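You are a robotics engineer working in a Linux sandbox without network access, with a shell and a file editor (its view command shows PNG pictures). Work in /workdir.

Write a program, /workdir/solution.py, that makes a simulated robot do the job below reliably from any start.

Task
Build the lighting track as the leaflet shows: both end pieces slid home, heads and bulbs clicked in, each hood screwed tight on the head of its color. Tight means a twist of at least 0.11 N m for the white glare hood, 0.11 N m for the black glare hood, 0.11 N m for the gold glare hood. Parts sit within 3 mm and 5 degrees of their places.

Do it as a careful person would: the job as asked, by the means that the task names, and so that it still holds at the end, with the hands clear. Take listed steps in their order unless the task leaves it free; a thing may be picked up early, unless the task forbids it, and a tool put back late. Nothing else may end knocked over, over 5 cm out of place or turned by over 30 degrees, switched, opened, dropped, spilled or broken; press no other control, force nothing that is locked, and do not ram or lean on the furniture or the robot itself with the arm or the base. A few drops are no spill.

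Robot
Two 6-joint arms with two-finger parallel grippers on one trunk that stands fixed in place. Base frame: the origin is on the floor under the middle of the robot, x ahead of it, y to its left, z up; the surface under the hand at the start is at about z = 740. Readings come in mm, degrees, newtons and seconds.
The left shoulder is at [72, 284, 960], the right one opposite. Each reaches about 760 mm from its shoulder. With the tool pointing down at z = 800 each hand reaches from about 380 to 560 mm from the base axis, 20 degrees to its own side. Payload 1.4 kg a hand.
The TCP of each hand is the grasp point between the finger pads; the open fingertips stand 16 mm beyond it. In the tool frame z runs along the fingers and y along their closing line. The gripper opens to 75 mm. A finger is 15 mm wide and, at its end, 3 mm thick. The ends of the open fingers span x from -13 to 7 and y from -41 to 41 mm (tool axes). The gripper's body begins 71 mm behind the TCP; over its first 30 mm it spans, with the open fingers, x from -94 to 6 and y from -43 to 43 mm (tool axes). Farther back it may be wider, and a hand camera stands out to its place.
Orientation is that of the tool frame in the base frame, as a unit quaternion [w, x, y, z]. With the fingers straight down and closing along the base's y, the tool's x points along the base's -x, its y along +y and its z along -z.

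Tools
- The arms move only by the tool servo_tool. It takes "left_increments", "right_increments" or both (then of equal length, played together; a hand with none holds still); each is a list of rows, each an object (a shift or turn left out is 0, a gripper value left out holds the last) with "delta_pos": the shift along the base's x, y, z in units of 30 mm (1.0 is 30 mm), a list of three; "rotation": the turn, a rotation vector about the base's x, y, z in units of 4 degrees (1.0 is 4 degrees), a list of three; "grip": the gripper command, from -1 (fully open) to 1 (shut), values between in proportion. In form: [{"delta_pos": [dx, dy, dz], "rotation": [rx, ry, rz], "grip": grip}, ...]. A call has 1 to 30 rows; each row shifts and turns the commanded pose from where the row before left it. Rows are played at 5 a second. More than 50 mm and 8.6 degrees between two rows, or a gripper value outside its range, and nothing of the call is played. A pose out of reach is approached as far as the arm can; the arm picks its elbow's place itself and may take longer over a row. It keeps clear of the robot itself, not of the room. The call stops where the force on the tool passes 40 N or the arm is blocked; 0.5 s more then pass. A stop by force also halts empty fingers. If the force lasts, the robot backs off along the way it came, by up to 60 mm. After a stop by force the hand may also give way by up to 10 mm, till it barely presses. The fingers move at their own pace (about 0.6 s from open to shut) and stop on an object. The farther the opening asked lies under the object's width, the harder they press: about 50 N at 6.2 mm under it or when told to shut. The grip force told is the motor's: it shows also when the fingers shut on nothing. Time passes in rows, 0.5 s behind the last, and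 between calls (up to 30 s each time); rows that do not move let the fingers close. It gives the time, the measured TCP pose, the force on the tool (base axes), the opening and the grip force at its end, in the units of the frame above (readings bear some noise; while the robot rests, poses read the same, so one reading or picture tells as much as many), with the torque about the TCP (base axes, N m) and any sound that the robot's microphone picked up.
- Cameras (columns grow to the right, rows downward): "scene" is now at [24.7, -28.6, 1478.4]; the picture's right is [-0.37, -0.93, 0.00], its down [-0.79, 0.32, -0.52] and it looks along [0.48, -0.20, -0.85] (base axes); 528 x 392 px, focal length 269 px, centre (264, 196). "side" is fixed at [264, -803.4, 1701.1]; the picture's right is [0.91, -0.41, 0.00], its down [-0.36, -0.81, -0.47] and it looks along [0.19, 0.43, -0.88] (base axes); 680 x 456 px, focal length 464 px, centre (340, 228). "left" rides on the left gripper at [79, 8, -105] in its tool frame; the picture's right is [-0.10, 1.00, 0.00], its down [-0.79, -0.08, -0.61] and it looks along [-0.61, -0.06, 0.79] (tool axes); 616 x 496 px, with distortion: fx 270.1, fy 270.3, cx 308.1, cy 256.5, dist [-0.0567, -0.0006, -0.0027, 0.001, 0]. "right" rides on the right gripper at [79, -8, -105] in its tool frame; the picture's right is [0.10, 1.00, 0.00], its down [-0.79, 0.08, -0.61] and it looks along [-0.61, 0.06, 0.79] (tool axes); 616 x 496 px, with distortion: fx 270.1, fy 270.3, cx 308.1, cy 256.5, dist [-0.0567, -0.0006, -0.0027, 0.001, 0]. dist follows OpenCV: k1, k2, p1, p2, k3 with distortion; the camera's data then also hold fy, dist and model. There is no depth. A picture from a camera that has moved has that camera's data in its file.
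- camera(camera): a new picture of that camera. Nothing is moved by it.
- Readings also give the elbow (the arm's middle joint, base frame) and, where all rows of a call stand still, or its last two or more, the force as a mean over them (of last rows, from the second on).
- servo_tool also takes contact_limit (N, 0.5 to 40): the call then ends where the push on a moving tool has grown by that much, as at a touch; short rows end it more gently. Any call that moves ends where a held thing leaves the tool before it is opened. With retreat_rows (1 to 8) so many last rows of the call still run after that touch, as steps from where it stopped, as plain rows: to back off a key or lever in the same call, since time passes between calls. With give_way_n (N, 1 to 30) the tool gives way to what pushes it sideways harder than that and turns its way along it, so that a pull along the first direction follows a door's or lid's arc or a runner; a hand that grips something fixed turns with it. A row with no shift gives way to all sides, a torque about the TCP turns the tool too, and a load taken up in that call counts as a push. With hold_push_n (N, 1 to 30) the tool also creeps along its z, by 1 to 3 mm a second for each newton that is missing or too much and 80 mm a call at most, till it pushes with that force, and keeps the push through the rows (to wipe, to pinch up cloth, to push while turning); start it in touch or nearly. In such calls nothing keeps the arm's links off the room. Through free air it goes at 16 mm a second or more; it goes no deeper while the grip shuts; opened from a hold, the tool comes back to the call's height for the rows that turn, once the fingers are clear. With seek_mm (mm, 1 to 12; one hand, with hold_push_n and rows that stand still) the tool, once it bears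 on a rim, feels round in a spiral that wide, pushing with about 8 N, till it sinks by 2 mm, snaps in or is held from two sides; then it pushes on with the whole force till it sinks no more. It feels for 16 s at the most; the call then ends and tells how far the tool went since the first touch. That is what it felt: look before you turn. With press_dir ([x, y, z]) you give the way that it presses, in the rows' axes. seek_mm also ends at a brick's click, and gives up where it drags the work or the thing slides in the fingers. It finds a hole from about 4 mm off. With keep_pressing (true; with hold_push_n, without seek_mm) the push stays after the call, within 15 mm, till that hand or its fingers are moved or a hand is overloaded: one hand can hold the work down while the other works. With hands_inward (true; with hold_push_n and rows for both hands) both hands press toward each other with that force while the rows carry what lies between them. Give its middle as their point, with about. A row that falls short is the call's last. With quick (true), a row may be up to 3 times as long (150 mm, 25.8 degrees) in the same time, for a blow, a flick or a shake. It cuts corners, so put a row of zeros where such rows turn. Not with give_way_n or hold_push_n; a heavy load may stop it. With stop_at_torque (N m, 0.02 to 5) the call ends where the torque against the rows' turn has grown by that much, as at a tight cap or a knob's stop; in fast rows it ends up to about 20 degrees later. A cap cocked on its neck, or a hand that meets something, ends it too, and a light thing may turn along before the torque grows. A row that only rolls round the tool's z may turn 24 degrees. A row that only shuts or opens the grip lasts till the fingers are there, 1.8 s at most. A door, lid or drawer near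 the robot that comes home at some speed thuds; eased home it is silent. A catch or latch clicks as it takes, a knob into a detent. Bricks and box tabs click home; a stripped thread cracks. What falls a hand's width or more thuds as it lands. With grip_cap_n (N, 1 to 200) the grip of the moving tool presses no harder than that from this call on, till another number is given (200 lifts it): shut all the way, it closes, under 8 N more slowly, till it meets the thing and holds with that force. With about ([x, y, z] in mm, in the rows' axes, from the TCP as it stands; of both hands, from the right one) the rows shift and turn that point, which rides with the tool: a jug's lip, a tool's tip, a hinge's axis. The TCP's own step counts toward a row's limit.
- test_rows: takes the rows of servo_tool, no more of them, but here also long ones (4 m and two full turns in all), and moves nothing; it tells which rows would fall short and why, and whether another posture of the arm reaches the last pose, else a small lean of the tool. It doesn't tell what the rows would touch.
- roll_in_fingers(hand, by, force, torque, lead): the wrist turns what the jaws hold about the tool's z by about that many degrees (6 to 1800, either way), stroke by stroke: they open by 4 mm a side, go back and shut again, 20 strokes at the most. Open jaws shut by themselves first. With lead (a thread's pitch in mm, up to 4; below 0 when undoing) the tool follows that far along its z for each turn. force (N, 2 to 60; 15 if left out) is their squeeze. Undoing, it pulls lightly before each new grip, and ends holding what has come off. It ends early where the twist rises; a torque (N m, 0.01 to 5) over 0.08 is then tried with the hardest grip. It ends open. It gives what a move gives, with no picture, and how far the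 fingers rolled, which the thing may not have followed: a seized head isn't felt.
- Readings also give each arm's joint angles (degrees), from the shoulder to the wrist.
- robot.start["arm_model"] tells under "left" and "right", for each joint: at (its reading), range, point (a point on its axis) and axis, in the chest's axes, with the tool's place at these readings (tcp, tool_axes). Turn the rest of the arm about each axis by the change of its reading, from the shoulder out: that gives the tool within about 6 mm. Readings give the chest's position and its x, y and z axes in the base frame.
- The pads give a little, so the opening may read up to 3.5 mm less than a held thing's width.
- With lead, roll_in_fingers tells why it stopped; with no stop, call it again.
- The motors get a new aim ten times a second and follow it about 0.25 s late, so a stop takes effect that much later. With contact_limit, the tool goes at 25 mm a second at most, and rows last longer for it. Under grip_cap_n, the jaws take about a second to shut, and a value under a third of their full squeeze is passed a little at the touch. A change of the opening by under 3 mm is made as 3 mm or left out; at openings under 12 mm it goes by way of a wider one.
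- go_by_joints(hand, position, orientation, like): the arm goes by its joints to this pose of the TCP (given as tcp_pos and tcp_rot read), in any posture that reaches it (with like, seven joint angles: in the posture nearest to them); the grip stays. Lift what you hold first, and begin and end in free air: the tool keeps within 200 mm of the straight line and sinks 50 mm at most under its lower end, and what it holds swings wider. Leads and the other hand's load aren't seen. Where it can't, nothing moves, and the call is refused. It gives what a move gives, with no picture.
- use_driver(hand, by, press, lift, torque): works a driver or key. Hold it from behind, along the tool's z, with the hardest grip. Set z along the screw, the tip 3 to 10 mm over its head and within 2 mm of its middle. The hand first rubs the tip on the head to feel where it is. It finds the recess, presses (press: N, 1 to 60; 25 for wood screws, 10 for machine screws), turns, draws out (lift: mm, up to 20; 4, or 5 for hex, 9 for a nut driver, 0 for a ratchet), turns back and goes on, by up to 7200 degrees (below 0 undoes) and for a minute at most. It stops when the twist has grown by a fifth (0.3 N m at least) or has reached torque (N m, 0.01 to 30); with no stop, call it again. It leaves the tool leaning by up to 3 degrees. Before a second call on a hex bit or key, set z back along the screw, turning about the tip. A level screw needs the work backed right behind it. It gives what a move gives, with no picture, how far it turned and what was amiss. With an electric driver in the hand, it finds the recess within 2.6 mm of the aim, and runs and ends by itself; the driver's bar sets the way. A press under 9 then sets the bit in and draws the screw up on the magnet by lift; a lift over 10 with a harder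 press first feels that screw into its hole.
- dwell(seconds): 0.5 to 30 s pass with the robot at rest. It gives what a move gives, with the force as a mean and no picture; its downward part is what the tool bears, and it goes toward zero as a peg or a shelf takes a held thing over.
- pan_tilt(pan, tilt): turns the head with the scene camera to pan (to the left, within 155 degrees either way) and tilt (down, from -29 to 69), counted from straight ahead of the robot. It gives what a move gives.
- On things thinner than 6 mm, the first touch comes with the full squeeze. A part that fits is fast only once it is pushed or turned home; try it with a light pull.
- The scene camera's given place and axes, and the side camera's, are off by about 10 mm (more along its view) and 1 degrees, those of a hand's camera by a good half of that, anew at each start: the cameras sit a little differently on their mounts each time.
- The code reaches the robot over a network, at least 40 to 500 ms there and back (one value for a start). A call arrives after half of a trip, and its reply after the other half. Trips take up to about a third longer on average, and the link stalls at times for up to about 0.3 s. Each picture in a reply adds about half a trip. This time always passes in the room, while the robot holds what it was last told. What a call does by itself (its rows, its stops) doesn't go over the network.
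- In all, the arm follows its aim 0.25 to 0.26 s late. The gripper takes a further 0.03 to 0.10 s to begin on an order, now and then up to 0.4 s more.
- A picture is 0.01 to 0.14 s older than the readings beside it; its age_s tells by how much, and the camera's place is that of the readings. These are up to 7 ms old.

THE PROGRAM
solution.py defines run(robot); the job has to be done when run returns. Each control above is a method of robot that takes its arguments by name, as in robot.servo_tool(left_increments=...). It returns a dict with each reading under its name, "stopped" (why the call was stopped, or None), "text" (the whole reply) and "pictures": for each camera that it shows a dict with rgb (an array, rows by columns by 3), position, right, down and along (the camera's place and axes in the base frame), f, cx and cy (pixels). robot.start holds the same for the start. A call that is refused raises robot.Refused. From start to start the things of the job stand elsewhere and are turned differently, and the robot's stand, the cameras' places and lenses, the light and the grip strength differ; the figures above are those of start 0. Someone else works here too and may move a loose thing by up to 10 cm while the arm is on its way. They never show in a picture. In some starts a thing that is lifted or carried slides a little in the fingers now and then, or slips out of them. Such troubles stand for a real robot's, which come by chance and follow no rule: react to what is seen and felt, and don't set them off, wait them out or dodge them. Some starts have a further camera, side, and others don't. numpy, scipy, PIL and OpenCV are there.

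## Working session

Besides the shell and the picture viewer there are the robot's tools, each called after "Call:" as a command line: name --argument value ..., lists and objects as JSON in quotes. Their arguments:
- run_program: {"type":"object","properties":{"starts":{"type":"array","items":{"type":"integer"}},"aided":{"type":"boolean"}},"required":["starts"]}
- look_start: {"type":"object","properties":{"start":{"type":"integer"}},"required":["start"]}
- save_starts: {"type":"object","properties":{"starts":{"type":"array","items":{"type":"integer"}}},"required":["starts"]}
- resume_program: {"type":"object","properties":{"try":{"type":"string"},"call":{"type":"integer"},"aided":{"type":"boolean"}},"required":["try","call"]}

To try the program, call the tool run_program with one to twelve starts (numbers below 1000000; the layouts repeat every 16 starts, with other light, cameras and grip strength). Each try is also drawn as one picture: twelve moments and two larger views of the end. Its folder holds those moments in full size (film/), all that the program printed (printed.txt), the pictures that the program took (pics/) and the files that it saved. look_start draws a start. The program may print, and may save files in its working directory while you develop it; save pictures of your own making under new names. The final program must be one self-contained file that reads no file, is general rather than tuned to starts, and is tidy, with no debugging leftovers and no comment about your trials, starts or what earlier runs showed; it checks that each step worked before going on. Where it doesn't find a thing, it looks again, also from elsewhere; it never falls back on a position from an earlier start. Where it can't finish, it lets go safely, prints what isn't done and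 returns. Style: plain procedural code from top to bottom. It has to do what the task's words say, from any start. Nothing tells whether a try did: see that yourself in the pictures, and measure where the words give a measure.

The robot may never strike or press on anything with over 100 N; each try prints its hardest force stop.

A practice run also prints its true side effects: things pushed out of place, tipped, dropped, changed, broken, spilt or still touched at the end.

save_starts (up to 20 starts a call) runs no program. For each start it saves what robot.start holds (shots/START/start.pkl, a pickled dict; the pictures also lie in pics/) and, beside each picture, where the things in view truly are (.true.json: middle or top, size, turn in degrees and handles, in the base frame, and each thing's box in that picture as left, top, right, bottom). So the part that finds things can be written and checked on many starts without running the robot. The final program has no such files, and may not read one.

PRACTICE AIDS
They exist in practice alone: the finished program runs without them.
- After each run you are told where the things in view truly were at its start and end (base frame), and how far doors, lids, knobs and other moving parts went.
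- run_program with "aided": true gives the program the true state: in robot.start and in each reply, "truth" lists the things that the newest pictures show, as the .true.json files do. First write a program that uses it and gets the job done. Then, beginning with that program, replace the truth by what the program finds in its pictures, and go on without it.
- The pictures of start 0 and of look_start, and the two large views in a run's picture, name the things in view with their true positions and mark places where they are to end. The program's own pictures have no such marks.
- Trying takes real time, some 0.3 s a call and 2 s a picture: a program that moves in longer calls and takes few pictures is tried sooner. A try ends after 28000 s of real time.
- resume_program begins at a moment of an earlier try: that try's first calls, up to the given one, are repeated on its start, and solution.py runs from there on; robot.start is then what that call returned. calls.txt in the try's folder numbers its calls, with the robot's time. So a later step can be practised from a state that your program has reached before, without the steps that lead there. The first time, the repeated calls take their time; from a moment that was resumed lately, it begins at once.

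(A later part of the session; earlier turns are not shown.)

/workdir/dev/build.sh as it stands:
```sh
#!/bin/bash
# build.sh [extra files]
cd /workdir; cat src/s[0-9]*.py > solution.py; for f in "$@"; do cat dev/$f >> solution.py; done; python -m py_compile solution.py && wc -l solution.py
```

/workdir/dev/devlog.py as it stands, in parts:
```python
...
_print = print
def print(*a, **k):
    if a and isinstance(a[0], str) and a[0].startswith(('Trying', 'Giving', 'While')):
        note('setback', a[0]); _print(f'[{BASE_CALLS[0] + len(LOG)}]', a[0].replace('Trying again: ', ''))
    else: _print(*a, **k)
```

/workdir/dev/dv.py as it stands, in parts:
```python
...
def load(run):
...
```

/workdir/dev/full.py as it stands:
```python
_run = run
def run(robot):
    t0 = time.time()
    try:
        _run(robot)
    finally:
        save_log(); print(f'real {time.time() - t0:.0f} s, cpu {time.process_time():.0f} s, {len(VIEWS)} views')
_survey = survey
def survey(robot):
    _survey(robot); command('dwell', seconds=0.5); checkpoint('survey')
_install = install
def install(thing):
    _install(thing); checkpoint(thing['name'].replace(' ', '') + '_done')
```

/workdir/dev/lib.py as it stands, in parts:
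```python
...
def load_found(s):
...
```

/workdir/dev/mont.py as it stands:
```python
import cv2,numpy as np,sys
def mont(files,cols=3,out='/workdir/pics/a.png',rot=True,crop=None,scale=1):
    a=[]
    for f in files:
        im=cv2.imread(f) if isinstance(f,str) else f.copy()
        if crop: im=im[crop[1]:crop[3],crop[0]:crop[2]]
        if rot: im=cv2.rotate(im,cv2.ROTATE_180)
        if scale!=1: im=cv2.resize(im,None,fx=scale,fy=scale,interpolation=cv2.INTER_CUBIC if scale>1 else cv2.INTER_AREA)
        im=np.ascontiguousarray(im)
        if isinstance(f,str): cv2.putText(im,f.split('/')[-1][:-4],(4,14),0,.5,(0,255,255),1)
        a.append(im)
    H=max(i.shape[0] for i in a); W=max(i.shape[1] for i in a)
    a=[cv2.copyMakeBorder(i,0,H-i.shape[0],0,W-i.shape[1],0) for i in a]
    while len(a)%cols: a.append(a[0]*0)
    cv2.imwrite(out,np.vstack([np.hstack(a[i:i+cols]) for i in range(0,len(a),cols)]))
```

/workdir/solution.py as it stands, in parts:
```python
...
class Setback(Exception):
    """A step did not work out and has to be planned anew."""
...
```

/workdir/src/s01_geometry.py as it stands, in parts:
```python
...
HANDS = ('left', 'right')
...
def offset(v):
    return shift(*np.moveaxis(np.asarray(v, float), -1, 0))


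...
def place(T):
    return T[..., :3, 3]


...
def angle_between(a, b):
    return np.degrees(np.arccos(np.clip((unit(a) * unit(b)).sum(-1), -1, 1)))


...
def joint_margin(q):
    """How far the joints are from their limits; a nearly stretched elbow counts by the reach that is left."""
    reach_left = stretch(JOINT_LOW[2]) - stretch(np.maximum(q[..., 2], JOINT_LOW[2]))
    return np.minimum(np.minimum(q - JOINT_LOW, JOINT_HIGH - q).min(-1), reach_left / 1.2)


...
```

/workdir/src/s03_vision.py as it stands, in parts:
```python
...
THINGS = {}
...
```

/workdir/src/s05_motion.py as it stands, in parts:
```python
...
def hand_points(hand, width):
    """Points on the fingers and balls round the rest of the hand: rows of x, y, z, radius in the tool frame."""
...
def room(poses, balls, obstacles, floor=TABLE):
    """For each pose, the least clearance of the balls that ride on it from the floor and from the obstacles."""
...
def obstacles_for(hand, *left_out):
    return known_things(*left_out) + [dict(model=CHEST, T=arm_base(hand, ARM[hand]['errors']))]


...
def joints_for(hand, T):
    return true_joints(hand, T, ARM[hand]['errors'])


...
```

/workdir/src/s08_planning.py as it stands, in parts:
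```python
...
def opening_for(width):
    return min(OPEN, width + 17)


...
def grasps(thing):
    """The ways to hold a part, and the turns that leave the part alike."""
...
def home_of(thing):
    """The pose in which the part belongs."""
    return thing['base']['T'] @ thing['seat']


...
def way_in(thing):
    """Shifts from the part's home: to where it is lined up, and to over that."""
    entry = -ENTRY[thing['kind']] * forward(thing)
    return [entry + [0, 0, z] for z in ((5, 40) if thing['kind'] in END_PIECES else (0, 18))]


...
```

```bash
cd /workdir; cat src/s06_survey.py src/s07_finding.py; cat dev/t15.py; cat dev/ed.py
```

```text
# ---------------------------------------------------------------- survey

SCENE = {}


def add_things():
    names = [('track', 'track', 'white'), ('leaflet', 'leaflet', 'white'), ('head block', 'head block', 'wood'),
             ('bulb block', 'bulb block', 'wood'), ('power feed', 'feed', 'white'), ('end cap', 'cap', 'white')]
    for i, colour in enumerate(COLOURS):
        names += [(f'{colour} head', 'head', colour), (f'bulb {i + 1}', 'bulb', 'white'), (f'{colour} hood', 'hood', colour)]
    for name, kind, colour in names:
        THINGS[name] = dict(name=name, kind=kind, colour=colour, model=make_model(kind, colour), T=None,
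                            fitted=False, shunned=0.0, cleared=0, turned=0.0)
    track = THINGS['track']
    THINGS['power feed'].update(base=track, seat=shift(0, TRACK_HALF + 20.2, 25) @ rz(-90))
    THINGS['end cap'].update(base=track, seat=shift(0, -TRACK_HALF - 3.1, 25) @ rz(-90))
    for i, colour in enumerate(COLOURS):
        head = THINGS[f'{colour} head']
        head.update(base=track, seat=shift(0, (1 - i) * SLOT_PITCH, TRACK_TOP + 34) @ rz(90))
        THINGS[f'bulb {i + 1}'].update(base=head, seat=shift(0, 0, 39))
        THINGS[f'{colour} hood'].update(base=head, seat=shift(0, 0, 60.3))


def find_table(view):
    """The outline of the table top, from the head camera's picture."""
    x, y = np.meshgrid(np.arange(150, 1200, 10.0), np.arange(-1200, 1200, 10.0))
    spots = np.dstack([x, y, 0 * x + TABLE])
    top = (sample(view['tones']['table'], project(view, spots)[0]) > 0) & in_sight(view, spots)
    _, labels, stats, _ = cv2.connectedComponentsWithStats(cv2.erode(top.astype(np.uint8), np.ones((3, 3), np.uint8)))
    top = labels == 1 + stats[1:, cv2.CC_STAT_AREA].argmax()
    SCENE['table'] = ConvexHull(np.c_[x[top], y[top]]).equations


def table_margin(points):
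    """How far inside the table's outline points lie."""
    return -(points[..., :2] @ SCENE['table'][:, :2].T + SCENE['table'][:, 2]).max(-1) + 10


def over_table(view, z, margin):
    """The pixels that look at the level z at least the margin inside the table's outline."""
    h, w = view['clear'].shape
    pixels = np.dstack(np.meshgrid(np.arange(1.5, w, 4), np.arange(1.5, h, 4)))
    inside = table_margin(on_level(view, pixels, z)) > margin
    return cv2.resize(inside.astype(np.uint8), (w, h), interpolation=cv2.INTER_NEAREST) > 0


def find_leaflet(views):
    """Finds the leaflet, which stands behind the track, by its pale outline against the table."""
    leaflet = THINGS['leaflet']
    rough = leaflet['T'] is None
    T = offset(place(THINGS['track']['T']) + [330, 0, 133]) @ rz(-90) @ rx(64) if rough else leaflet['T']
    edges = np.r_[np.stack(grid(np.linspace(-200, 200, 15), -148, 0, 0, -1, 0), -1),
                  np.stack(grid(-210, np.linspace(-138, 60, 9), 0, -1, 0, 0), -1),
                  np.stack(grid(210, np.linspace(-138, 60, 9), 0, 1, 0, 0), -1)]
    views = sorted(views, key=lambda view: -in_sight(view, apply(T, edges[:, :3])).sum() / length(place(view['T']) - place(T)))[:6]
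    for step in (14, 7, 3) if rough else (7, 3):
        x, y, yaw = grid(*[np.arange(-10, 11) * step] * 2, np.arange(-8, 9) * step / 3)
        poses = offset(place(T)) @ shift(x, y, 0) @ rz(yaw) @ offset(-place(T)) @ T
        contrast = sum(side * sample(view['tones']['table'] * view['clear'], project(view, apply(poses, edges[:, :3] + side * step * edges[:, 3:]))[0]).sum(1)
                       for view in views for side in (1, -1))
        T = poses[contrast.argmax()]
    leaflet['T'] = T


def viewpoints(hand):
    """Many joint poses at which the hand hangs well above the table, with the camera's poses."""
    count, s = 6000, SIDE[hand]
    swing = RANDOM.uniform(-75, 70, count)
    lean = RANDOM.uniform(0, 360, count)
    tools = (offset(shoulder(hand) * [1, 1, 0]) @ rz(s * swing) @ shift(RANDOM.uniform(230, 560, count), 0, RANDOM.uniform(880, 1010, count))
             @ rz(lean) @ ry(RANDOM.uniform(0, 45, count)) @ rz(RANDOM.uniform(-110, 110, count) - lean) @ DOWN)
    q = joints_for(hand, tools)
    q = q[(joint_margin(q) > 9) & (q[:, 2] > 42) & (place(tools)[:, 0] > 240)]
    q = q[arm_room(hand, q).min(1) >= FAR]
    return q, true_camera(hand, q, ARM[hand]['errors'])


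def sight_quality(hand, cameras, points):
    """How well each camera pose shows each point, from 0 to 1."""
    blank = dict(SCENE['lens', hand], T=camera_mount(hand, ARM[hand]['errors']), tool=np.eye(4), width=OPEN)
    mask_gripper(blank)
    blank.update(T=np.eye(4), clear=cv2.erode(blank['clear'].astype(np.uint8), np.ones((41, 41), np.uint8)) > 0)
    local = apply(inverse(cameras), points)
    distance = length(local)
    steep = (place(cameras)[:, None, 2] - points[:, 2]) / distance
    return in_sight(blank, local) * np.clip((700 - distance) / 350, 0, 1) * np.clip((steep - 0.3) / 0.4, 0, 1)


def journey_cost(hand, q):
    return abs(q - joints_of(hand)).max(-1) / 100 + 0.6 * ARM[hand]['parked']


def calibrate(hand):
    """Looks at the track from the poses that tell most about the arm's errors. Gives the views."""
    track = THINGS['track']
    q, cameras = viewpoints(hand)
    line = apply(track['T'], np.stack(grid(0, np.arange(-270, 271, 30), 20), -1))
    sight = sight_quality(hand, cameras, line).mean(1)
    good = np.argsort(sight)[::-1][:max(40, min(500, (sight > 0.55 * sight.max()).sum()))]
    q, sight, views = q[good], sight[good], []
    for _ in range(12):
        known = len(ARM[hand]['sightings'])
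        if known >= 7:
            break
        news = np.linalg.slogdet(camera_spread(hand, q))[1] if known else 0
        pick = np.argmax(0.5 * news + (4 if known else 12) * sight - 0.7 * journey_cost(hand, q))
        goal, q, sight = q[pick], np.delete(q, pick, 0), np.delete(sight, pick)
        try:
            travel(hand, goal)
        except Setback:
            continue
        view = look(hand)
        if known < 3:
            fit_fingers(view)
            solve_arm(hand)
            pose_view(view)
        sight_track(view)
        views.append(view)
    if len(ARM[hand]['sightings']) < 3:
        raise Setback(f'the {hand} camera does not find the track')
    for view in views:
        pose_view(view)
    return views


def table_cells():
    cells = np.stack(grid(np.arange(190, 850, 30.0), np.arange(-1000, 1000, 30.0), TABLE + 20), -1)
    reach = np.minimum(*(length((cells - shoulder(hand))[:, :2]) for hand in HANDS))
    return cells[(table_margin(cells) > -30) & (reach < 780)]


def coverage(view, cells):
    return sight_quality(view['camera'], view['T'][None], cells)[0]


def look_further(cells, weights, seen):
    """Takes the view that best shows the weighted cells that are not yet well seen. Gives it in a list."""
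    options = []
    for hand in HANDS:
        if not ARM[hand]['load']:
            q, cameras = viewpoints(hand)
            gain = np.maximum(sight_quality(hand, cameras[:800], cells) - seen, 0) @ weights
            worth = gain / (2 + journey_cost(hand, q[:800]))
            options.append((worth.max(), hand, q[worth.argmax()]))
    _, hand, goal = max(options, key=lambda option: option[0])
    try:
        if width_of(hand) < OPEN - 3:
            set_grip(hand, OPEN)
        travel(hand, goal)
    except Setback:
        return []
    return [look(hand)]


def begin(robot):
    ROBOT.update(robot=robot, reading=robot.start)
    add_things()
    for hand in HANDS:
        ARM[hand].update(lag=np.zeros(6), load=None, hold=None, parked=False, heard='')
        lens = make_view(command('camera', camera=hand)['pictures'][hand], hand)
        SCENE['lens', hand] = {key: lens[key] for key in ('f', 'centre', 'inside')}
    for hand in sorted(HANDS, key=lambda h: -SIDE[h] * place(tool_of(h))[1]):
        park(hand)
    for pan in (0, 25, -25):
        view = look_from_head(pan)
        if find_track(view):
            find_table(view)
            find_leaflet([view])
            return view
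    raise Setback('the track is not to be seen')


# ---------------------------------------------------------------- finding the loose things

RESTS = {   # the ways a thing may lie, the usual one first
    'head block': [rx(0)], 'bulb block': [rx(0)],
    'feed': [rx(0), rx(180), rx(90), rx(-90), ry(-90)],
    'cap': [rx(0), rx(180), rx(90), rx(-90), ry(90)],
    'head': [rx(74), rx(92) @ rz(90), rx(180), rx(58), rx(90), rx(108), rx(75) @ rz(90)],
    'bulb': [rx(0), rx(66.6), rx(180)],
    'hood': [rx(0), rx(90), rx(180)]}
STEADY_RESTS = {'feed': 5, 'cap': 5, 'head': 2, 'bulb': 2, 'hood': 2}   # so many of them serve for setting a part down
ROUND = ('bulb', 'hood')
END_PIECES = ('feed', 'cap')


def alike_turns(kind, step=15):
    """The turns that leave a thing of this kind looking the same."""
    return rz(np.arange(0, 360, step if kind in ROUND else 180 if kind == 'head' else 360))


def resting(thing, turns):
    """The turned poses, set down on the table at the origin."""
    return shift(0, 0, TABLE - apply(turns, thing['model']['hull'])[..., 2].min(-1)) @ turns


def levelled(thing, T):
    """The pose set exactly on the table, if it is all but one of the thing's firm rests."""
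    for rest in RESTS[thing['kind']][:2 if thing['kind'] == 'head' else None]:
        ups = rest[2, :3] @ alike_turns(thing['kind'], 1)[:, :3, :3]
        up = T[:3, :3] @ ups[angle_between(ups, T[2, :3]).argmin()]
        flat = nudged(T, np.r_[0, 0, 0, np.degrees(np.cross(up, UP))])
        drop = apply(flat, thing['model']['hull'])[:, 2].min() - TABLE
        if angle_between(up, UP) < 4 and abs(drop) < 4:
            return shift(0, 0, -drop) @ flat
    return T


def loose_evidence(view, others):
    """Evidence for things on the table; what lies beyond its edges tells nothing."""
    if 'zone' not in view:
        top = cv2.erode(((view['tones']['table'] > 50) & view['clear'] & over_table(view, TABLE, -40)).astype(np.uint8), np.ones((5, 5)))
        view['zone'] = np.zeros_like(top)
        if top.any():
            cv2.fillConvexPoly(view['zone'], cv2.convexHull(cv2.findNonZero(top)), 1)
    maps = {tone: np.where(view['zone'], m, np.minimum(m, 0)) for tone, m in evidence(view, others).items()}
    maps['any'] = np.maximum.reduce([np.maximum(m, 0) for m in maps.values()])
    return maps


def blobs(views, maps, tone):
    """Places just over the table that show the tone from most sides, the plainest first."""
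    x, y = np.meshgrid(np.arange(150, 950, 5.0), np.arange(-1000, 1000, 5.0))
    spots = np.dstack([x, y, 0 * x + TABLE + 18])
    votes, weights = 0, 0.05
    for view, view_maps in zip(views, maps):
        weight = in_sight(view, spots) * (300 / np.maximum(length(spots - place(view['T'])), 300)) ** 3
        votes = votes + weight * np.maximum(sample(view_maps[tone], project(view, spots)[0]), 0)
        weights = weights + weight
    votes = cv2.GaussianBlur(votes / weights * (table_margin(spots) > -15), (0, 0), 1.6)
    peaks = (votes > 0.25) & (votes == cv2.dilate(votes, np.ones((11, 11), np.uint8)))
    return spots[peaks][np.argsort(-votes[peaks])]


def best_views(views, spot, radius, others, count):
    """The indices of the views that show the spot's surroundings best."""
    ball = spot + radius * np.stack(grid((-1, 0, 1), (-1, 0, 1), (-0.3, 0.4)), -1) * 0.7
    marks = []
    for view in views:
        eye = place(view['T'])
        free = in_sight(view, ball)
        for other in others:
            if free.any() and length(place(other['T']) - spot) < other['model']['radius'] + 150:
                free &= ~hidden(other['model'], apply(inverse(other['T']), eye), apply(inverse(other['T']), ball)) | (ball[:, 2] < spot[2])
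        marks.append(free.mean() ** 3 * (eye[2] - spot[2]) / max(length(eye - spot), 220) ** 2)
    return [i for i in np.argsort(marks)[::-1][:count] if marks[i] > 0.12 * max(marks)]


def match_level(views, maps, shape, poses, cell, slide):
    """Slides the model along the table from each pose, by up to slide cells, against all views at once.

    Gives the poses found, best first, the area that each explains, and its share of the model's area.
    """
    tones = sorted({s['tone'] for s in [*shape['solids'], *shape['marks']]})
    inks = {t: tuple(float(t == name) for name in tones) for t in tones}
    middle, half = place(poses).mean(0), int(shape['radius'] / cell + 30 / cell + 2)
    span = np.arange(-half - slide, half + slide + 1) * cell
    spots = middle + np.dstack([*np.meshgrid(span, -span), np.zeros((len(span),) * 2)])
    size, spectra, areas = [fft.next_fast_len(len(span), True)] * 2, 0, 0
    for view, view_maps in zip(views, maps):
        eye, pixels = place(view['T']), project(view, spots)[0].astype(np.float32)
        from_above = dict(T=offset(eye) @ rx(180), f=(eye - middle)[2] / cell, centre=half + (eye - middle)[:2] * [1, -1] / cell)
        field = np.array([cv2.remap(view_maps[t], pixels, None, cv2.INTER_LINEAR) for t in tones])
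        stencils = np.zeros((len(poses), len(tones), 2 * half + 1, 2 * half + 1), np.float32)
        for stencil, T in zip(stencils, poses):
            canvas = np.zeros((4 * half + 2, 4 * half + 2, len(tones)), np.float32)
            paint(canvas, from_above, shape, T, inks, 0, 2)
            stencil[:] = np.atleast_3d(cv2.resize(canvas, stencil.shape[1:], interpolation=cv2.INTER_AREA)).transpose(2, 0, 1)
        spectra = spectra + (fft.rfft2(field, size) * fft.rfft2(stencils, size).conj()).sum(1)
        areas = areas + stencils.sum((1, 2, 3))
    tables = fft.irfft2(spectra, size)[:, :2 * slide + 1, :2 * slide + 1].reshape(len(poses), -1)
    v, u = np.divmod(tables.argmax(1), 2 * slide + 1)
    scores = tables.max(1)
    order = np.argsort(-scores)
    found = shift((u - slide) * cell, (slide - v) * cell, 0) @ poses
    return found[order], scores[order] * cell ** 2 / len(views), (scores / np.maximum(areas, 1))[order]


def guesses(views, maps, thing, spot):
    """Rough poses of the thing near the spot, as pairs of a score and a pose."""
    shape, found = thing['model'], []
    for k, rest in enumerate(RESTS[thing['kind']]):
        upright = thing['kind'] in ROUND and abs(rest[2, 2]) > 0.99
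        turns = rz(np.arange(0, 180 if 'block' in thing['kind'] else 360, 360 if upright else 15.0)) @ rest
        poses, scores, shares = match_level(views[:3], maps[:3], shape, offset(spot * [1, 1, 0]) @ resting(thing, turns),
                                            shape['radius'] / 12, 11)
        apart = angle_between(poses[:, :3, 0], poses[0, :3, 0]) > 60
        found += [(scores[i] * (0.9 if k else 1), poses[i]) for i in {0, apart.argmax()} if shares[i] > 0.3]
    found.sort(key=lambda guess: -guess[0])
    return [guess for guess in found[:4] if guess[0] > 0.8 * found[0][0]]


def judge(views, maps, thing, T, others):
    """Fits the thing to the views from the pose T on, and tells how well it then suits them."""
    fit = fit_jointly(views, thing['model'], T, spring(8, 8, 8, 8, 8, 8), others)
    total, telling, _ = np.sum([agreement(view, m, thing['model'], L) * (length(place(view['T']) - place(T)) / view['f']) ** 2
                                for view, m, L in zip(views, maps, fit['local'])], 0)
    lowest = apply(fit['T'], thing['model']['hull'])[:, 2].min() - TABLE
    fit.update(purity=total / max(telling, 1), score=max(total, 0) / len(views) * fit['support'] ** 2)
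    fit['good'] = fit['support'] > 0.42 and fit['purity'] > 0.5 and -6 < lowest < 45 and fit['count'] > 25
    return fit


def refine(views, maps, thing, T, others):
    """The best fit from a rough pose; the thing may lean on something or stand on it."""
    shape = thing['model']
    fits = [judge(views, maps, thing, T, others)]
    if fits[0]['support'] < 0.7:
        for size in (1, 0.6, 0.3):
            steps = RANDOM.normal(0, size, (24, 6)) * [0, 0, 7, 8, 8, 8] * ([1, 1, 0, 0, 0, 1] if 'block' in thing['kind'] else 1)
            poses = nudged(T, np.vstack([np.zeros(6), steps]))
            poses[:, 2, 3] += np.maximum(TABLE - 1 - apply(poses, shape['hull'])[..., 2].min(-1), 0)
            T = match_level(views, maps, shape, poses, min(shape['radius'] / 20, 4), 6)[0][0]
        fits.append(judge(views, maps, thing, T, others))
    return max(fits, key=lambda fit: (fit['good'], fit['score']))


def find_things(views):
    """Looks in the views for all loose things that have no pose, the largest first."""
    for tone in ('wood', 'gold', 'black', 'white'):
        trials = {}
        while True:
            wanted = {t['kind']: t for t in THINGS.values() if t['T'] is None and t['colour'] == tone and t['kind'] in RESTS}
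            if not wanted:
                break
            others = known_things()
            maps = [loose_evidence(view, others) for view in views]
            queue = []
            for spot in blobs(views, maps, tone)[:14]:
                for kind, thing in wanted.items():
                    chosen = best_views(views, spot, min(thing['model']['radius'], 100), others, 4)
                    sight = [views[i] for i in chosen], [maps[i] for i in chosen], thing
                    if chosen and (kind, *spot) not in trials:
                        trials[(kind, *spot)] = dict(guesses=guesses(*sight, spot))
                    if chosen and trials[(kind, *spot)]['guesses']:
                        queue.append((trials[(kind, *spot)], sight))
            best = None
            for trial, sight in sorted(queue, key=lambda entry: -entry[0]['guesses'][0][0]):
                if best and trial['guesses'][0][0] < 0.8 * best[2]:
                    break
                if 'fit' not in trial:
                    trial['fit'] = max((refine(*sight, T, others) for _, T in trial['guesses']), key=lambda fit: (fit['good'], fit['score']))
                if trial['fit']['good'] and (not best or trial['fit']['score'] > best[0]['score']):
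                    best = trial['fit'], sight[2], trial['guesses'][0][0]
            if not best:
                break
            best[1].update(T=levelled(best[1], best[0]['T']), shunned=0.0)
            trials = {key: trial for key, trial in trials.items() if length(np.array(key[1:]) - place(best[0]['T'])) > 100}


def missing_things():
    return [t for t in THINGS.values() if t['T'] is None and t['kind'] in RESTS]


def search(views):
    """Looks further around, with the given views to begin with, until every loose thing is found."""
    views, cells = list(views), table_cells()
    weights = 0.3 + sum(4 * np.exp(-0.5 * (length(cells - t['last']) / 100) ** 2) for t in missing_things() if 'last' in t) + 0 * cells[:, 0]
    for attempt in range(8):
        if views:
            find_things(views)
        if not missing_things():
            return
        if attempt % 3 == 1:
            for hand in HANDS:
                park(hand)
            overview = look_from_head()
            for tone in {t['colour'] for t in missing_things()}:
                for spot in blobs([overview], [loose_evidence(overview, known_things())], tone)[:8]:
                    weights = weights + 6 * np.exp(-0.5 * (length(cells - spot) / 40) ** 2)
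        for _ in range(2):
            seen = np.max([0 * weights] + [coverage(view, cells) for view in views[-8:] if attempt > 3] + [coverage(view, cells) for view in views if attempt <= 3], 0)
            views += look_further(cells, weights, seen)
exec(open('/workdir/dev/lib.py').read())
for s in sys.argv[1:]:
    load_found(s); t0=time.time(); out=[]
    for n in ORDER:
        th=THINGS[n]; txt=n+':'
        for _ in range(6):
            try: t,leg=next_leg(th)
            except Setback as e:
                txt+=' FAIL(take %s, fit %s)'%([round(grasp_costs(h,th,th['T'][None],obstacles_for(h,th)).min(),1) for h in HANDS],[round(home_costs(h,th,obstacles_for(h,th)).min(),1) for h in HANDS]); break
            txt+=f" {'' if t is th else '['+t['name']+']'}{leg['hand'][0]}{leg['cost']:.0f}"
            if leg['rest'] is None: break
            t['T']=leg['rest']
        th.update(T=home_of(th),fitted=True); out.append(txt.replace('np.float64',''))
    print('start',s,place(THINGS['track']['T'])[:2].round(),round(time.time()-t0),'s |',' | '.join(out),flush=True)
def edit(path, *pairs):
    path = __import__('glob').glob(f'/workdir/src/{path}*.py')[0]
    s = open(path).read()
    for old, new in zip(pairs[::2], pairs[1::2]):
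        assert s.count(old) == 1, (path, s.count(old), old[:80])
        s = s.replace(old, new)
    open(path, 'w').write(s)
def redefine(path, name, text):
    import re
    path = __import__('glob').glob(f'/workdir/src/{path}*.py')[0]
    s = open(path).read()
    m = re.search(r'^def ' + name + r'\(.*?(?=\n\n\n|\n*\Z)', s, re.S | re.M)
    assert m, name
    new = text.strip('\n')
    s = s[:m.start()] + new + s[m.end():] if new else s[:m.start()].rstrip('\n') + s[m.end():]
    open(path, 'w').write(s)
```

```bash
cd /workdir; cat >> dev/full.py <<'EOF'
_advance = advance
def advance(thing):
    try:
        _advance(thing)
    except Setback:
        raise
    except Exception:
        import traceback
        _print('BUG', traceback.format_exc()[-700:]); raise Setback('bug')
EOF
dev/build.sh devlog.py full.py; python -m pyflakes solution.py 2>&1 | head; python - <<'EOF'
import ast,builtins
src=open('/workdir/solution.py').read()
t=ast.parse(src)
defined=set(dir(builtins))
for n in ast.walk(t):
    if isinstance(n,(ast.FunctionDef,ast.ClassDef)): defined.add(n.name)
    elif isinstance(n,ast.Name) and isinstance(n.ctx,ast.Store): defined.add(n.id)
    elif isinstance(n,ast.arg): defined.add(n.arg)
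    elif isinstance(n,ast.alias): defined.add((n.asname or n.name).split('.')[0])
    elif isinstance(n,ast.ExceptHandler) and n.name: defined.add(n.name)
print({n.id for n in ast.walk(t) if isinstance(n,ast.Name) and n.id not in defined})
EOF
cat dev/lib.py; cat dev/mock.py | head -60
```

```text
2256 solution.py
python3.13: No module named pyflakes
set()
import pickle,sys,time,glob,json
sys.path.insert(0,'/workdir/dev')
for _f in sorted(glob.glob('/workdir/src/s[0-9]*.py')): exec(compile(open(_f).read(),_f,'exec'))
from mont import mont
np.set_printoptions(precision=2,suppress=True,linewidth=170)
def reset():
    THINGS.clear(); TABLE_COLOUR.clear()
    for h in HANDS: ARM[h].update(errors=np.zeros(24),covariance=np.diag(ERROR_SPREAD**2),sightings=[],fingers=None)
def old_views(run):
    log=pickle.load(open(f'/workdir/runs/{run}/log.pkl','rb')); V=[]; last=None
    for name,kw,rep in log:
        if 'left_tcp_pos' in rep: last=rep
        if name=='camera':
            h=kw['camera']; v=make_view(rep['pictures'][h],h); v['truth']=rep.get('truth'); v['rep']=last
            if h in HANDS: v.update(q=np.delete(last[h+'_joint angles'],2),width=last[h+'_width'])
            V.append(v)
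    return V,log
def draw(v,things,scale=1.5,gain=1.4,others=None):
    im=cv2.resize(np.clip(v['rgb'][...,::-1]*gain,0,255).astype(np.uint8),None,fx=scale,fy=scale,interpolation=cv2.INTER_CUBIC)
    for t in things:
        e=visible_edges(v,t['model'],t['T'],[o for o in things if o is not t])
        for p in e['pixels']: cv2.circle(im,tuple(np.round(((p+.5)*scale-.5)*8).astype(int)),5,(0,255,0),-1,cv2.LINE_AA,3)
    return im
def load_survey(run):
    D=pickle.load(open(f'/workdir/runs/{run}/log.pkl','rb')); E=D['extra']; reset()
    ARM.update(E['ARM']); THINGS.update(E['THINGS']); SCENE.update(E['SCENE']); TABLE_COLOUR.update(E['TC'])
    for t in THINGS.values(): t['model']=make_model(t['kind'],t['colour'])
    for v in E['views']+[E['head']]: sort_tones(v)
    return E['views'],E['head'],D
def truth_of(D):
    out={}
    for rep in [D['start']]+[r for _,_,r in D['log']]:
        for t in rep.get('truth') or []:
            key=t['name'] if 'spot' not in t['name'] else t['name']+str(round(t['centre'][0]/20))+str(round(t['centre'][1]/20))
            out[key]=t
    return list(out.values())
def compare(D,verbose=True):
    tr=[t for t in truth_of(D) if 'centre' in t]
    alias=lambda n:{'bulb':'spot bulb'}.get(n[:-2],n.replace(' head',' track head').replace(' hood',' glare hood') if 'block' not in n else n)
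    P=[];out=[]
    for t in THINGS.values():
        if t['kind'] in('track',): continue
        c=[u for u in tr if u['name']==alias(t['name'])]
        if t['T'] is None: out.append((t,None)); continue
        if not c: continue
        u=min(c,key=lambda u:length(np.array(u['centre'])-place(t['T']))); out.append((t,u))
        if t['kind']!='leaflet' and length(np.array(u['centre'])-place(t['T']))<60: P.append(np.r_[place(t['T']),u['centre']])
    P=np.array(P); f=lambda p:(apply(shift(p[0],p[1],0)@rz(p[2]),P[:,:3])-P[:,3:])[:,:2].ravel()
    p=least_squares(f,np.zeros(3),loss='soft_l1',f_scale=2).x; F=shift(p[0],p[1],0)@rz(p[2])
    for t,u in out:
        if u is None: print('   MISSING',t['name']); continue
        T=F@t['T']; e=place(T)-u['centre']; tilt=np.degrees(np.arccos(np.clip(T[2,2],-1,1))); yaw=np.degrees(np.arctan2(T[1,0],T[0,0])); d=t.get('dbg',{})
        dy=0 if t['kind'] in ROUND else (yaw-u['yaw']+90)%180-90 if 'block' in t['kind'] else (yaw-u['yaw']+180)%360-180
        bad=abs(e[1])>15 if t['kind']=='leaflet' else (length(e)>4.5 or abs(tilt-u['tilt'])>3 or abs(dy)>4 or d.get('support',0)<.55)
        if verbose or bad: print('  ','BAD' if bad else '   ',f"{t['name']:11s} e={e.round(1)} tilt {tilt:.0f}/{u['tilt']} dyaw {dy:.0f} sup {d.get('support',0):.2f} pur {d.get('purity',0):.2f} sc {d.get('score',0):.0f}")
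    return F
def load_found(s):
    import os
    f=f'/workdir/dev/found{s}.pkl'; V,H,D=load_survey(f'007_start{s}')
    if not os.path.exists(f):
        TABLE_COLOUR.clear()
        for v in V: sort_tones(v)
        find_leaflet(V); find_things(V); pickle.dump({n:t['T'] for n,t in THINGS.items()},open(f,'wb'))
    THINGS.clear(); add_things()
    for n,T in pickle.load(open(f,'rb')).items(): THINGS[n]['T']=T
    return V,H,D
ORDER=['power feed','end cap']+[c+' head' for c in COLOURS]+[f'bulb {i}' for i in (1,2,3)]+[c+' hood' for c in COLOURS]
exec(open('/workdir/dev/devlog.py').read()); np.set_printoptions(precision=2,suppress=True,linewidth=170)
def load_run(run):
    D=pickle.load(open(f'/workdir/runs/{run}/log.pkl','rb')); restore(None,D['state']); return D
def at_view(v):
    fat(v)
    for n,(T,f) in v['poses'].items(): THINGS[n].update(T=T,fitted=f)
    for h in HANDS: ARM[h].update(load=None,hold=None)
    if v['load']: ARM[v['camera']].update(load=THINGS[v['load']],hold=v['hold']); THINGS[v['load']]['T']=v['tool']@v['hold']
    sort_tones(v)
def show(V,cols=4,scale=.75,gain=1.4,overlay=True):
    ims=[]
    for v in V:
        at_view(v); im=draw(v,[t for t in known_things() if t['kind']!='leaflet'] if overlay else [],scale,gain); im=cv2.rotate(im,cv2.ROTATE_180); cv2.putText(im,f"{v['call']} {v['camera']}",(5,18),0,.6,(0,255,255),2); ims.append(im)
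    mont(ims,cols,rot=False)
def zoom(v,p,things=(),h=40,s=6,gain=1.3):
    c=project(v,p)[0]; c0=np.round(c).astype(int)-h
    M=np.float32([[s,0,-c0[0]*s+s/2-.5],[0,s,-c0[1]*s+s/2-.5]]); im=cv2.warpAffine(np.clip(v['rgb'][...,::-1]*gain,0,255).astype(np.uint8),M,(2*h*s,2*h*s),flags=cv2.INTER_CUBIC)
    for t in things:
        for q in visible_edges({**v,'clear':v['inside']},t['model'],t['T'],[o for o in things if o is not t])['pixels']: cv2.circle(im,tuple(np.round((q-c0+.5)*s-.5).astype(int)),1,(0,255,0),-1)
    return im
# kinematic mock robot: pictures are replayed stills
import pickle,numpy as np
class Mock:
    class Refused(Exception): pass
    def __init__(s,N,start,head):
        s.N=N; s.start=start; s.head=head; s.t=0; s.calls=0
        s.T={h:N['nominal_tool'](h,np.delete(start[h+'_joint angles'],2)) for h in ('left','right')}; s.w={'left':75.,'right':75.}
    def reply(s):
        r={'time':s.t,'stopped':None,'text':''}
        for h,T in s.T.items():
            x,y,z,w=s.N['Rotation'].from_matrix(T[:3,:3]).as_quat(); r[h+'_tcp_rot']=[w,x,y,z]; r[h+'_tcp_pos']=T[:3,3].tolist(); r[h+'_joint angles']=np.insert(s.N['nominal_joints'](h,T),2,0).tolist(); r[h+'_width']=s.w[h]
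        return r
    def servo_tool(s,**kw):
        s.calls+=1
        for h in s.T:
            for r in kw.get(h+'_increments',[]):
                d=np.r_[np.array(r.get('delta_pos',[0,0,0]))*30,np.array(r.get('rotation',[0,0,0]))*4]
                assert np.linalg.norm(d[:3])<=50 and np.linalg.norm(d[3:])<=8.6,d
                s.T[h]=s.N['nudged'](s.T[h],d); s.t+=.2
        s.t+=.5; return s.reply()
    def pan_tilt(s,**kw): return s.reply()
    def camera(s,camera): return {'pictures':{camera:s.head if camera=='scene' else s.start['pictures'][camera]}}
```

```bash
cd /workdir; cat > dev/t44.py <<'EOF'
import json,glob
for s in range(16):
    T={}
    for f in glob.glob(f'/workdir/shots/{s}/pics/*.true.json'):
        d=json.load(open(f)); d=d if isinstance(d,list) else d.get('things',d)
        for t in d:
            if 'centre' in t: T[t['name']+(str(round(t['centre'][0]/20))+str(round(t['centre'][1]/20)) if 'bulb' in t['name'] and 'block' not in t['name'] else '')]=t
    print(s,' '.join(f"{t['name'].replace(' track','').replace(' glare','').replace('spot ','')}({t['centre'][0]:.0f},{t['centre'][1]:.0f})" for t in T.values() if any(k in t['name'] for k in ('track','cap','feed','hood','bulb')) and 'block' not in t['name']))
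EOF
python dev/t44.py
cat > dev/t45.py <<'EOF'
exec(open('/workdir/dev/lib.py').read())
load_found(8)
th=THINGS['end cap']; table=grasps(th); home=home_of(th)
print(place(THINGS['track']['T']), place(home), place(th['T']))
for h in HANDS:
    tools=home@table['poses'][table['final']]
    lean=angle_between(tools[:,:3,2],[0,0,-1])
    way=way_in(th)
    m=[joint_margin(joints_for(h,f(tools))) for f in [lambda T:T,hover]+[lambda T,s=s:offset(s)@T for s in way]]
    r=room(tools,hand_points(h,opening_for(36)),obstacles_for(h,th))
    r2=room(tools,hand_points(h,31),[THINGS['track']])
    for i in range(len(tools)):
        if min(x[i] for x in m)>-25 and lean[i]<70: print(h,i,lean[i].round(),tools[i,:3,2].round(2),tools[i,:3,0].round(2),[x[i].round() for x in m],r[i].round(1),r2[i].round(1),joints_for(h,tools[i]).round())
EOF
OMP_NUM_THREADS=1 python dev/t45.py
```

```text
0 power feed(280,-79) end cap(605,-658) white head(379,-250) black head(663,-86) gold head(554,172) bulb(570,-255) bulb(699,-237) bulb(325,-575) white hood(511,-670) black hood(666,-425) gold hood(285,-682)
1 power feed(322,-56) end cap(418,-24) white head(408,287) black head(660,369) gold head(555,242) bulb(726,-80) bulb(662,-202) bulb(611,-23) white hood(562,-448) black hood(596,-563) gold hood(440,-460)
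2 power feed(372,340) end cap(367,-222) white head(382,169) black head(523,0) gold head(600,290) bulb(687,-246) bulb(590,-529) bulb(291,-215) white hood(664,-380) black hood(539,-429) gold hood(329,-574)
3 power feed(254,302) end cap(286,26) white head(297,178) black head(613,266) gold head(587,369) bulb(451,-222) bulb(626,-115) bulb(582,114) white hood(466,-326) black hood(288,-210) gold hood(307,-399)
4 power feed(225,49) end cap(241,-472) white head(475,325) black head(403,218) gold head(487,-39) bulb(622,49) bulb(315,-225) bulb(409,-507) white hood(610,-488) black hood(501,-537) gold hood(498,-450)
5 power feed(364,546) end cap(362,-202) white head(334,260) black head(385,404) gold head(641,473) bulb(517,228) bulb(612,195) bulb(292,-285) white hood(490,-291) black hood(625,-159) gold hood(267,120)
6 power feed(373,376) end cap(271,-23) white head(636,-50) black head(384,261) gold head(409,458) bulb(640,-321) bulb(621,-225) bulb(440,-554) white hood(587,-511) black hood(306,-292) gold hood(404,-367)
7 power feed(286,363) end cap(245,-81) white head(534,306) black head(475,451) gold head(509,658) bulb(553,-74) bulb(367,287) bulb(304,117) white hood(646,-75) black hood(634,-278) gold hood(545,-202)
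8 power feed(387,462) end cap(745,-94) white head(469,198) black head(465,335) gold head(546,287) bulb(513,-185) bulb(507,63) bulb(776,-358) white hood(457,-340) black hood(700,57) gold hood(515,-478)
9 power feed(499,796) end cap(510,41) white head(525,424) black head(613,592) gold head(310,738) bulb(300,515) bulb(256,268) bulb(594,331) white hood(606,184) black hood(238,166) gold hood(534,-130)
10 power feed(220,436) end cap(356,-64) white head(330,218) black head(595,501) gold head(353,705) bulb(597,220) bulb(502,358) bulb(213,185) white hood(532,-187) black hood(607,-69) gold hood(342,-214)
11 power feed(343,453) end cap(334,12) white head(697,156) black head(422,212) gold head(496,419) bulb(590,91) bulb(388,-231) bulb(730,-225) white hood(561,-279) black hood(706,-83) gold hood(466,-403)
12 power feed(227,446) end cap(292,-231) white head(438,550) black head(348,363) gold head(331,217) bulb(579,118) bulb(585,370) bulb(554,-175) white hood(652,-179) black hood(600,-35) gold hood(381,-246)
13 power feed(463,522) end cap(260,-162) white head(539,116) black head(644,222) gold head(468,423) bulb(330,242) bulb(645,-23) bulb(642,-118) white hood(714,-255) black hood(509,-504) gold hood(308,-419)
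14 power feed(567,193) end cap(306,-30) white head(542,626) black head(309,444) gold head(564,488) bulb(303,167) bulb(385,-247) bulb(596,35) white hood(594,-90) black hood(537,-219) gold hood(374,-366)
15 power feed(247,411) end cap(612,-63) white head(524,593) black head(363,440) gold head(652,278) bulb(576,377) bulb(327,302) bulb(511,101) white hood(659,95) black hood(560,-149) gold hood(273,162)
[576.79   7.31 740.  ] [ 569.33 -185.65  765.  ] [ 758.04 -114.53  752.98]
left 22 65.0 [-0.04 -0.91 -0.42] [ 0.02  0.42 -0.91] [np.float64(-9.0), np.float64(6.0), np.float64(-21.0), np.float64(-20.0)] -20.7 -20.7 [ 35.  90.  11.  16.  42. -29.]
left 118 55.0 [-0.03 -0.82 -0.57] [-0.02 -0.57  0.82] [np.float64(-22.0), np.float64(-19.0), np.float64(-24.0), np.float64(-24.0)] -17.0 -17.0 [ 33.  94.  11.  25.  47. 140.]
right 29 30.0 [-0.02 -0.5  -0.87] [ 0.03  0.87 -0.5 ] [np.float64(-7.0), np.float64(-21.0), np.float64(1.0), np.float64(-5.0)] -6.0 1.6 [ 19.  82.  13.  90. 119. 113.]
right 30 25.0 [-0.02 -0.42 -0.91] [ 0.04  0.91 -0.42] [np.float64(1.0), np.float64(-13.0), np.float64(6.0), np.float64(0.0)] -6.4 2.1 [ 17.  79.  24.  85. 114. 110.]
right 31 20.0 [-0.01 -0.34 -0.94] [ 0.04  0.94 -0.34] [np.float64(6.0), np.float64(-5.0), np.float64(11.0), np.float64(6.0)] -5.9 2.6 [ 15.  74.  34.  78. 110. 108.]
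right 32 15.0 [-0.01 -0.26 -0.97] [ 0.04  0.97 -0.26] [np.float64(11.0), np.float64(1.0), np.float64(15.0), np.float64(10.0)] -5.6 3.3 [ 14.  70.  41.  73. 105. 106.]
right 33 10.0 [-0.01 -0.17 -0.98] [ 0.04  0.98 -0.17] [np.float64(14.0), np.float64(6.0), np.float64(17.0), np.float64(13.0)] -5.4 4.0 [ 12.  68.  45.  69. 100. 104.]
right 34 5.0 [-0.   -0.09 -1.  ] [ 0.04  1.   -0.09] [np.float64(16.0), np.float64(11.0), np.float64(19.0), np.float64(16.0)] -5.8 4.7 [ 10.  66.  49.  66.  95. 102.]
right 35 0.0 [ 0. -0. -1.] [ 0.04  1.   -0.  ] [np.float64(18.0), np.float64(14.0), np.float64(21.0), np.float64(19.0)] -5.5 5.5 [  9.  65.  51.  63.  90. 100.]
right 36 5.0 [ 0.    0.09 -1.  ] [0.04 1.   0.09] [np.float64(20.0), np.float64(17.0), np.float64(22.0), np.float64(20.0)] -6.5 5.0 [ 7. 65. 53. 61. 85. 98.]
right 37 10.0 [ 0.01  0.17 -0.98] [0.04 0.98 0.17] [np.float64(21.0), np.float64(19.0), np.float64(24.0), np.float64(22.0)] -6.1 4.5 [ 5. 65. 55. 60. 80. 97.]
right 38 15.0 [ 0.01  0.26 -0.97] [0.04 0.97 0.26] [np.float64(23.0), np.float64(21.0), np.float64(26.0), np.float64(23.0)] -6.6 4.0 [ 4. 65. 56. 58. 75. 95.]
right 39 20.0 [ 0.01  0.34 -0.94] [0.04 0.94 0.34] [np.float64(24.0), np.float64(22.0), np.float64(27.0), np.float64(23.0)] -6.9 3.7 [ 2. 66. 56. 57. 70. 94.]
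right 40 25.0 [ 0.02  0.42 -0.91] [0.04 0.91 0.42] [np.float64(26.0), np.float64(22.0), np.float64(27.0), np.float64(24.0)] -6.1 3.4 [ 1. 67. 57. 57. 65. 92.]
right 41 30.0 [ 0.02  0.5  -0.87] [0.03 0.87 0.5 ] [np.float64(28.0), np.float64(23.0), np.float64(26.0), np.float64(24.0)] -5.1 3.1 [-1. 69. 56. 56. 60. 90.]
right 42 35.0 [ 0.02  0.57 -0.82] [0.03 0.82 0.57] [np.float64(27.0), np.float64(22.0), np.float64(24.0), np.float64(23.0)] -5.2 3.0 [-2. 70. 55. 56. 55. 89.]
right 43 40.0 [ 0.02  0.64 -0.77] [0.03 0.77 0.64] [np.float64(25.0), np.float64(21.0), np.float64(22.0), np.float64(21.0)] -5.8 2.9 [-3. 73. 54. 57. 50. 87.]
right 44 45.0 [ 0.03  0.71 -0.71] [0.03 0.71 0.71] [np.float64(23.0), np.float64(19.0), np.float64(19.0), np.float64(19.0)] -6.5 2.8 [-4. 75. 52. 58. 45. 85.]
right 45 50.0 [ 0.03  0.77 -0.64] [0.02 0.64 0.77] [np.float64(20.0), np.float64(15.0), np.float64(15.0), np.float64(16.0)] -6.8 2.4 [-5. 78. 49. 60. 41. 83.]
right 46 55.0 [ 0.03  0.82 -0.57] [0.02 0.57 0.82] [np.float64(16.0), np.float64(11.0), np.float64(10.0), np.float64(12.0)] -6.6 -6.6 [-6. 81. 46. 62. 36. 81.]
right 47 60.0 [ 0.03  0.87 -0.5 ] [0.02 0.5  0.87] [np.float64(11.0), np.float64(6.0), np.float64(5.0), np.float64(8.0)] -16.9 -16.9 [-6. 86. 41. 66. 31. 79.]
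right 48 65.0 [ 0.04  0.91 -0.42] [0.02 0.42 0.91] [np.float64(5.0), np.float64(-1.0), np.float64(-2.0), np.float64(2.0)] -26.9 -26.9 [-7. 91. 33. 71. 26. 75.]
right 49 70.0 [ 0.04  0.94 -0.34] [0.01 0.34 0.94] [np.float64(-3.0), np.float64(-11.0), np.float64(-12.0), np.float64(-7.0)] -36.6 -36.6 [ -7. 100.  17.  81.  22.  71.]
right 93 70.0 [ 0.04  0.94 -0.34] [-0.01 -0.34 -0.94] [np.float64(17.0), np.float64(-1.0), np.float64(9.0), np.float64(5.0)] -23.7 -23.7 [  -4.   77.   47.   68.   21. -100.]
right 94 65.0 [ 0.04  0.91 -0.42] [-0.02 -0.42 -0.91] [np.float64(22.0), np.float64(8.0), np.float64(16.0), np.float64(12.0)] -11.0 -11.0 [ -3.  73.  51.  62.  25. -95.]
right 95 60.0 [ 0.03  0.87 -0.5 ] [-0.02 -0.5  -0.87] [np.float64(26.0), np.float64(14.0), np.float64(21.0), np.float64(17.0)] -6.1 2.0 [ -1.  70.  54.  59.  30. -92.]
right 96 55.0 [ 0.03  0.82 -0.57] [-0.02 -0.57 -0.82] [np.float64(29.0), np.float64(18.0), np.float64(24.0), np.float64(20.0)] -5.1 3.9 [ -0.  68.  56.  57.  35. -89.]
right 97 50.0 [ 0.03  0.77 -0.64] [-0.02 -0.64 -0.77] [np.float64(30.0), np.float64(20.0), np.float64(26.0), np.float64(22.0)] -4.6 3.8 [  1.  66.  57.  56.  40. -87.]
right 98 45.0 [ 0.03  0.71 -0.71] [-0.03 -0.71 -0.71] [np.float64(30.0), np.float64(21.0), np.float64(28.0), np.float64(23.0)] -5.1 3.7 [  3.  65.  58.  55.  45. -85.]
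right 99 40.0 [ 0.02  0.64 -0.77] [-0.03 -0.77 -0.64] [np.float64(30.0), np.float64(22.0), np.float64(28.0), np.float64(24.0)] -5.4 3.8 [  5.  64.  57.  55.  50. -83.]
right 100 35.0 [ 0.02  0.57 -0.82] [-0.03 -0.82 -0.57] [np.float64(29.0), np.float64(22.0), np.float64(28.0), np.float64(24.0)] -6.3 3.9 [  6.  64.  57.  56.  55. -81.]
right 101 30.0 [ 0.02  0.5  -0.87] [-0.03 -0.87 -0.5 ] [np.float64(28.0), np.float64(20.0), np.float64(28.0), np.float64(23.0)] -7.1 3.2 [  8.  64.  56.  57.  60. -80.]
right 102 25.0 [ 0.02  0.42 -0.91] [-0.04 -0.91 -0.42] [np.float64(25.0), np.float64(18.0), np.float64(26.0), np.float64(21.0)] -6.5 2.7 [ 10.  64.  54.  58.  66. -78.]
right 103 20.0 [ 0.01  0.34 -0.94] [-0.04 -0.94 -0.34] [np.float64(23.0), np.float64(15.0), np.float64(24.0), np.float64(19.0)] -6.0 2.2 [ 11.  65.  52.  60.  71. -77.]
right 104 15.0 [ 0.01  0.26 -0.97] [-0.04 -0.97 -0.26] [np.float64(19.0), np.float64(12.0), np.float64(22.0), np.float64(17.0)] -6.3 1.8 [ 13.  66.  49.  62.  76. -75.]
right 105 10.0 [ 0.01  0.17 -0.98] [-0.04 -0.98 -0.17] [np.float64(15.0), np.float64(8.0), np.float64(19.0), np.float64(14.0)] -6.9 1.4 [ 15.  68.  45.  64.  81. -74.]
right 106 5.0 [ 0.    0.09 -1.  ] [-0.04 -1.   -0.09] [np.float64(11.0), np.float64(4.0), np.float64(15.0), np.float64(10.0)] -6.1 1.2 [ 16.  70.  41.  68.  85. -72.]
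right 107 0.0 [ 0. -0. -1.] [-0.04 -1.    0.  ] [np.float64(7.0), np.float64(-2.0), np.float64(11.0), np.float64(6.0)] -5.5 1.0 [ 18.  74.  35.  72.  90. -70.]
right 108 5.0 [-0.   -0.09 -1.  ] [-0.04 -1.    0.09] [np.float64(2.0), np.float64(-8.0), np.float64(7.0), np.float64(2.0)] -5.7 0.9 [ 20.  79.  25.  78.  95. -69.]
right 109 10.0 [-0.01 -0.17 -0.98] [-0.04 -0.98  0.17] [np.float64(-6.0), np.float64(-15.0), np.float64(2.0), np.float64(-3.0)] -6.0 -0.9 [ 21.  83.  14.  82. 100. -67.]
right 110 15.0 [-0.01 -0.26 -0.97] [-0.04 -0.97  0.26] [np.float64(-13.0), np.float64(-23.0), np.float64(-5.0), np.float64(-9.0)] -6.5 -2.5 [ 23.  84.   7.  83. 104. -65.]
```

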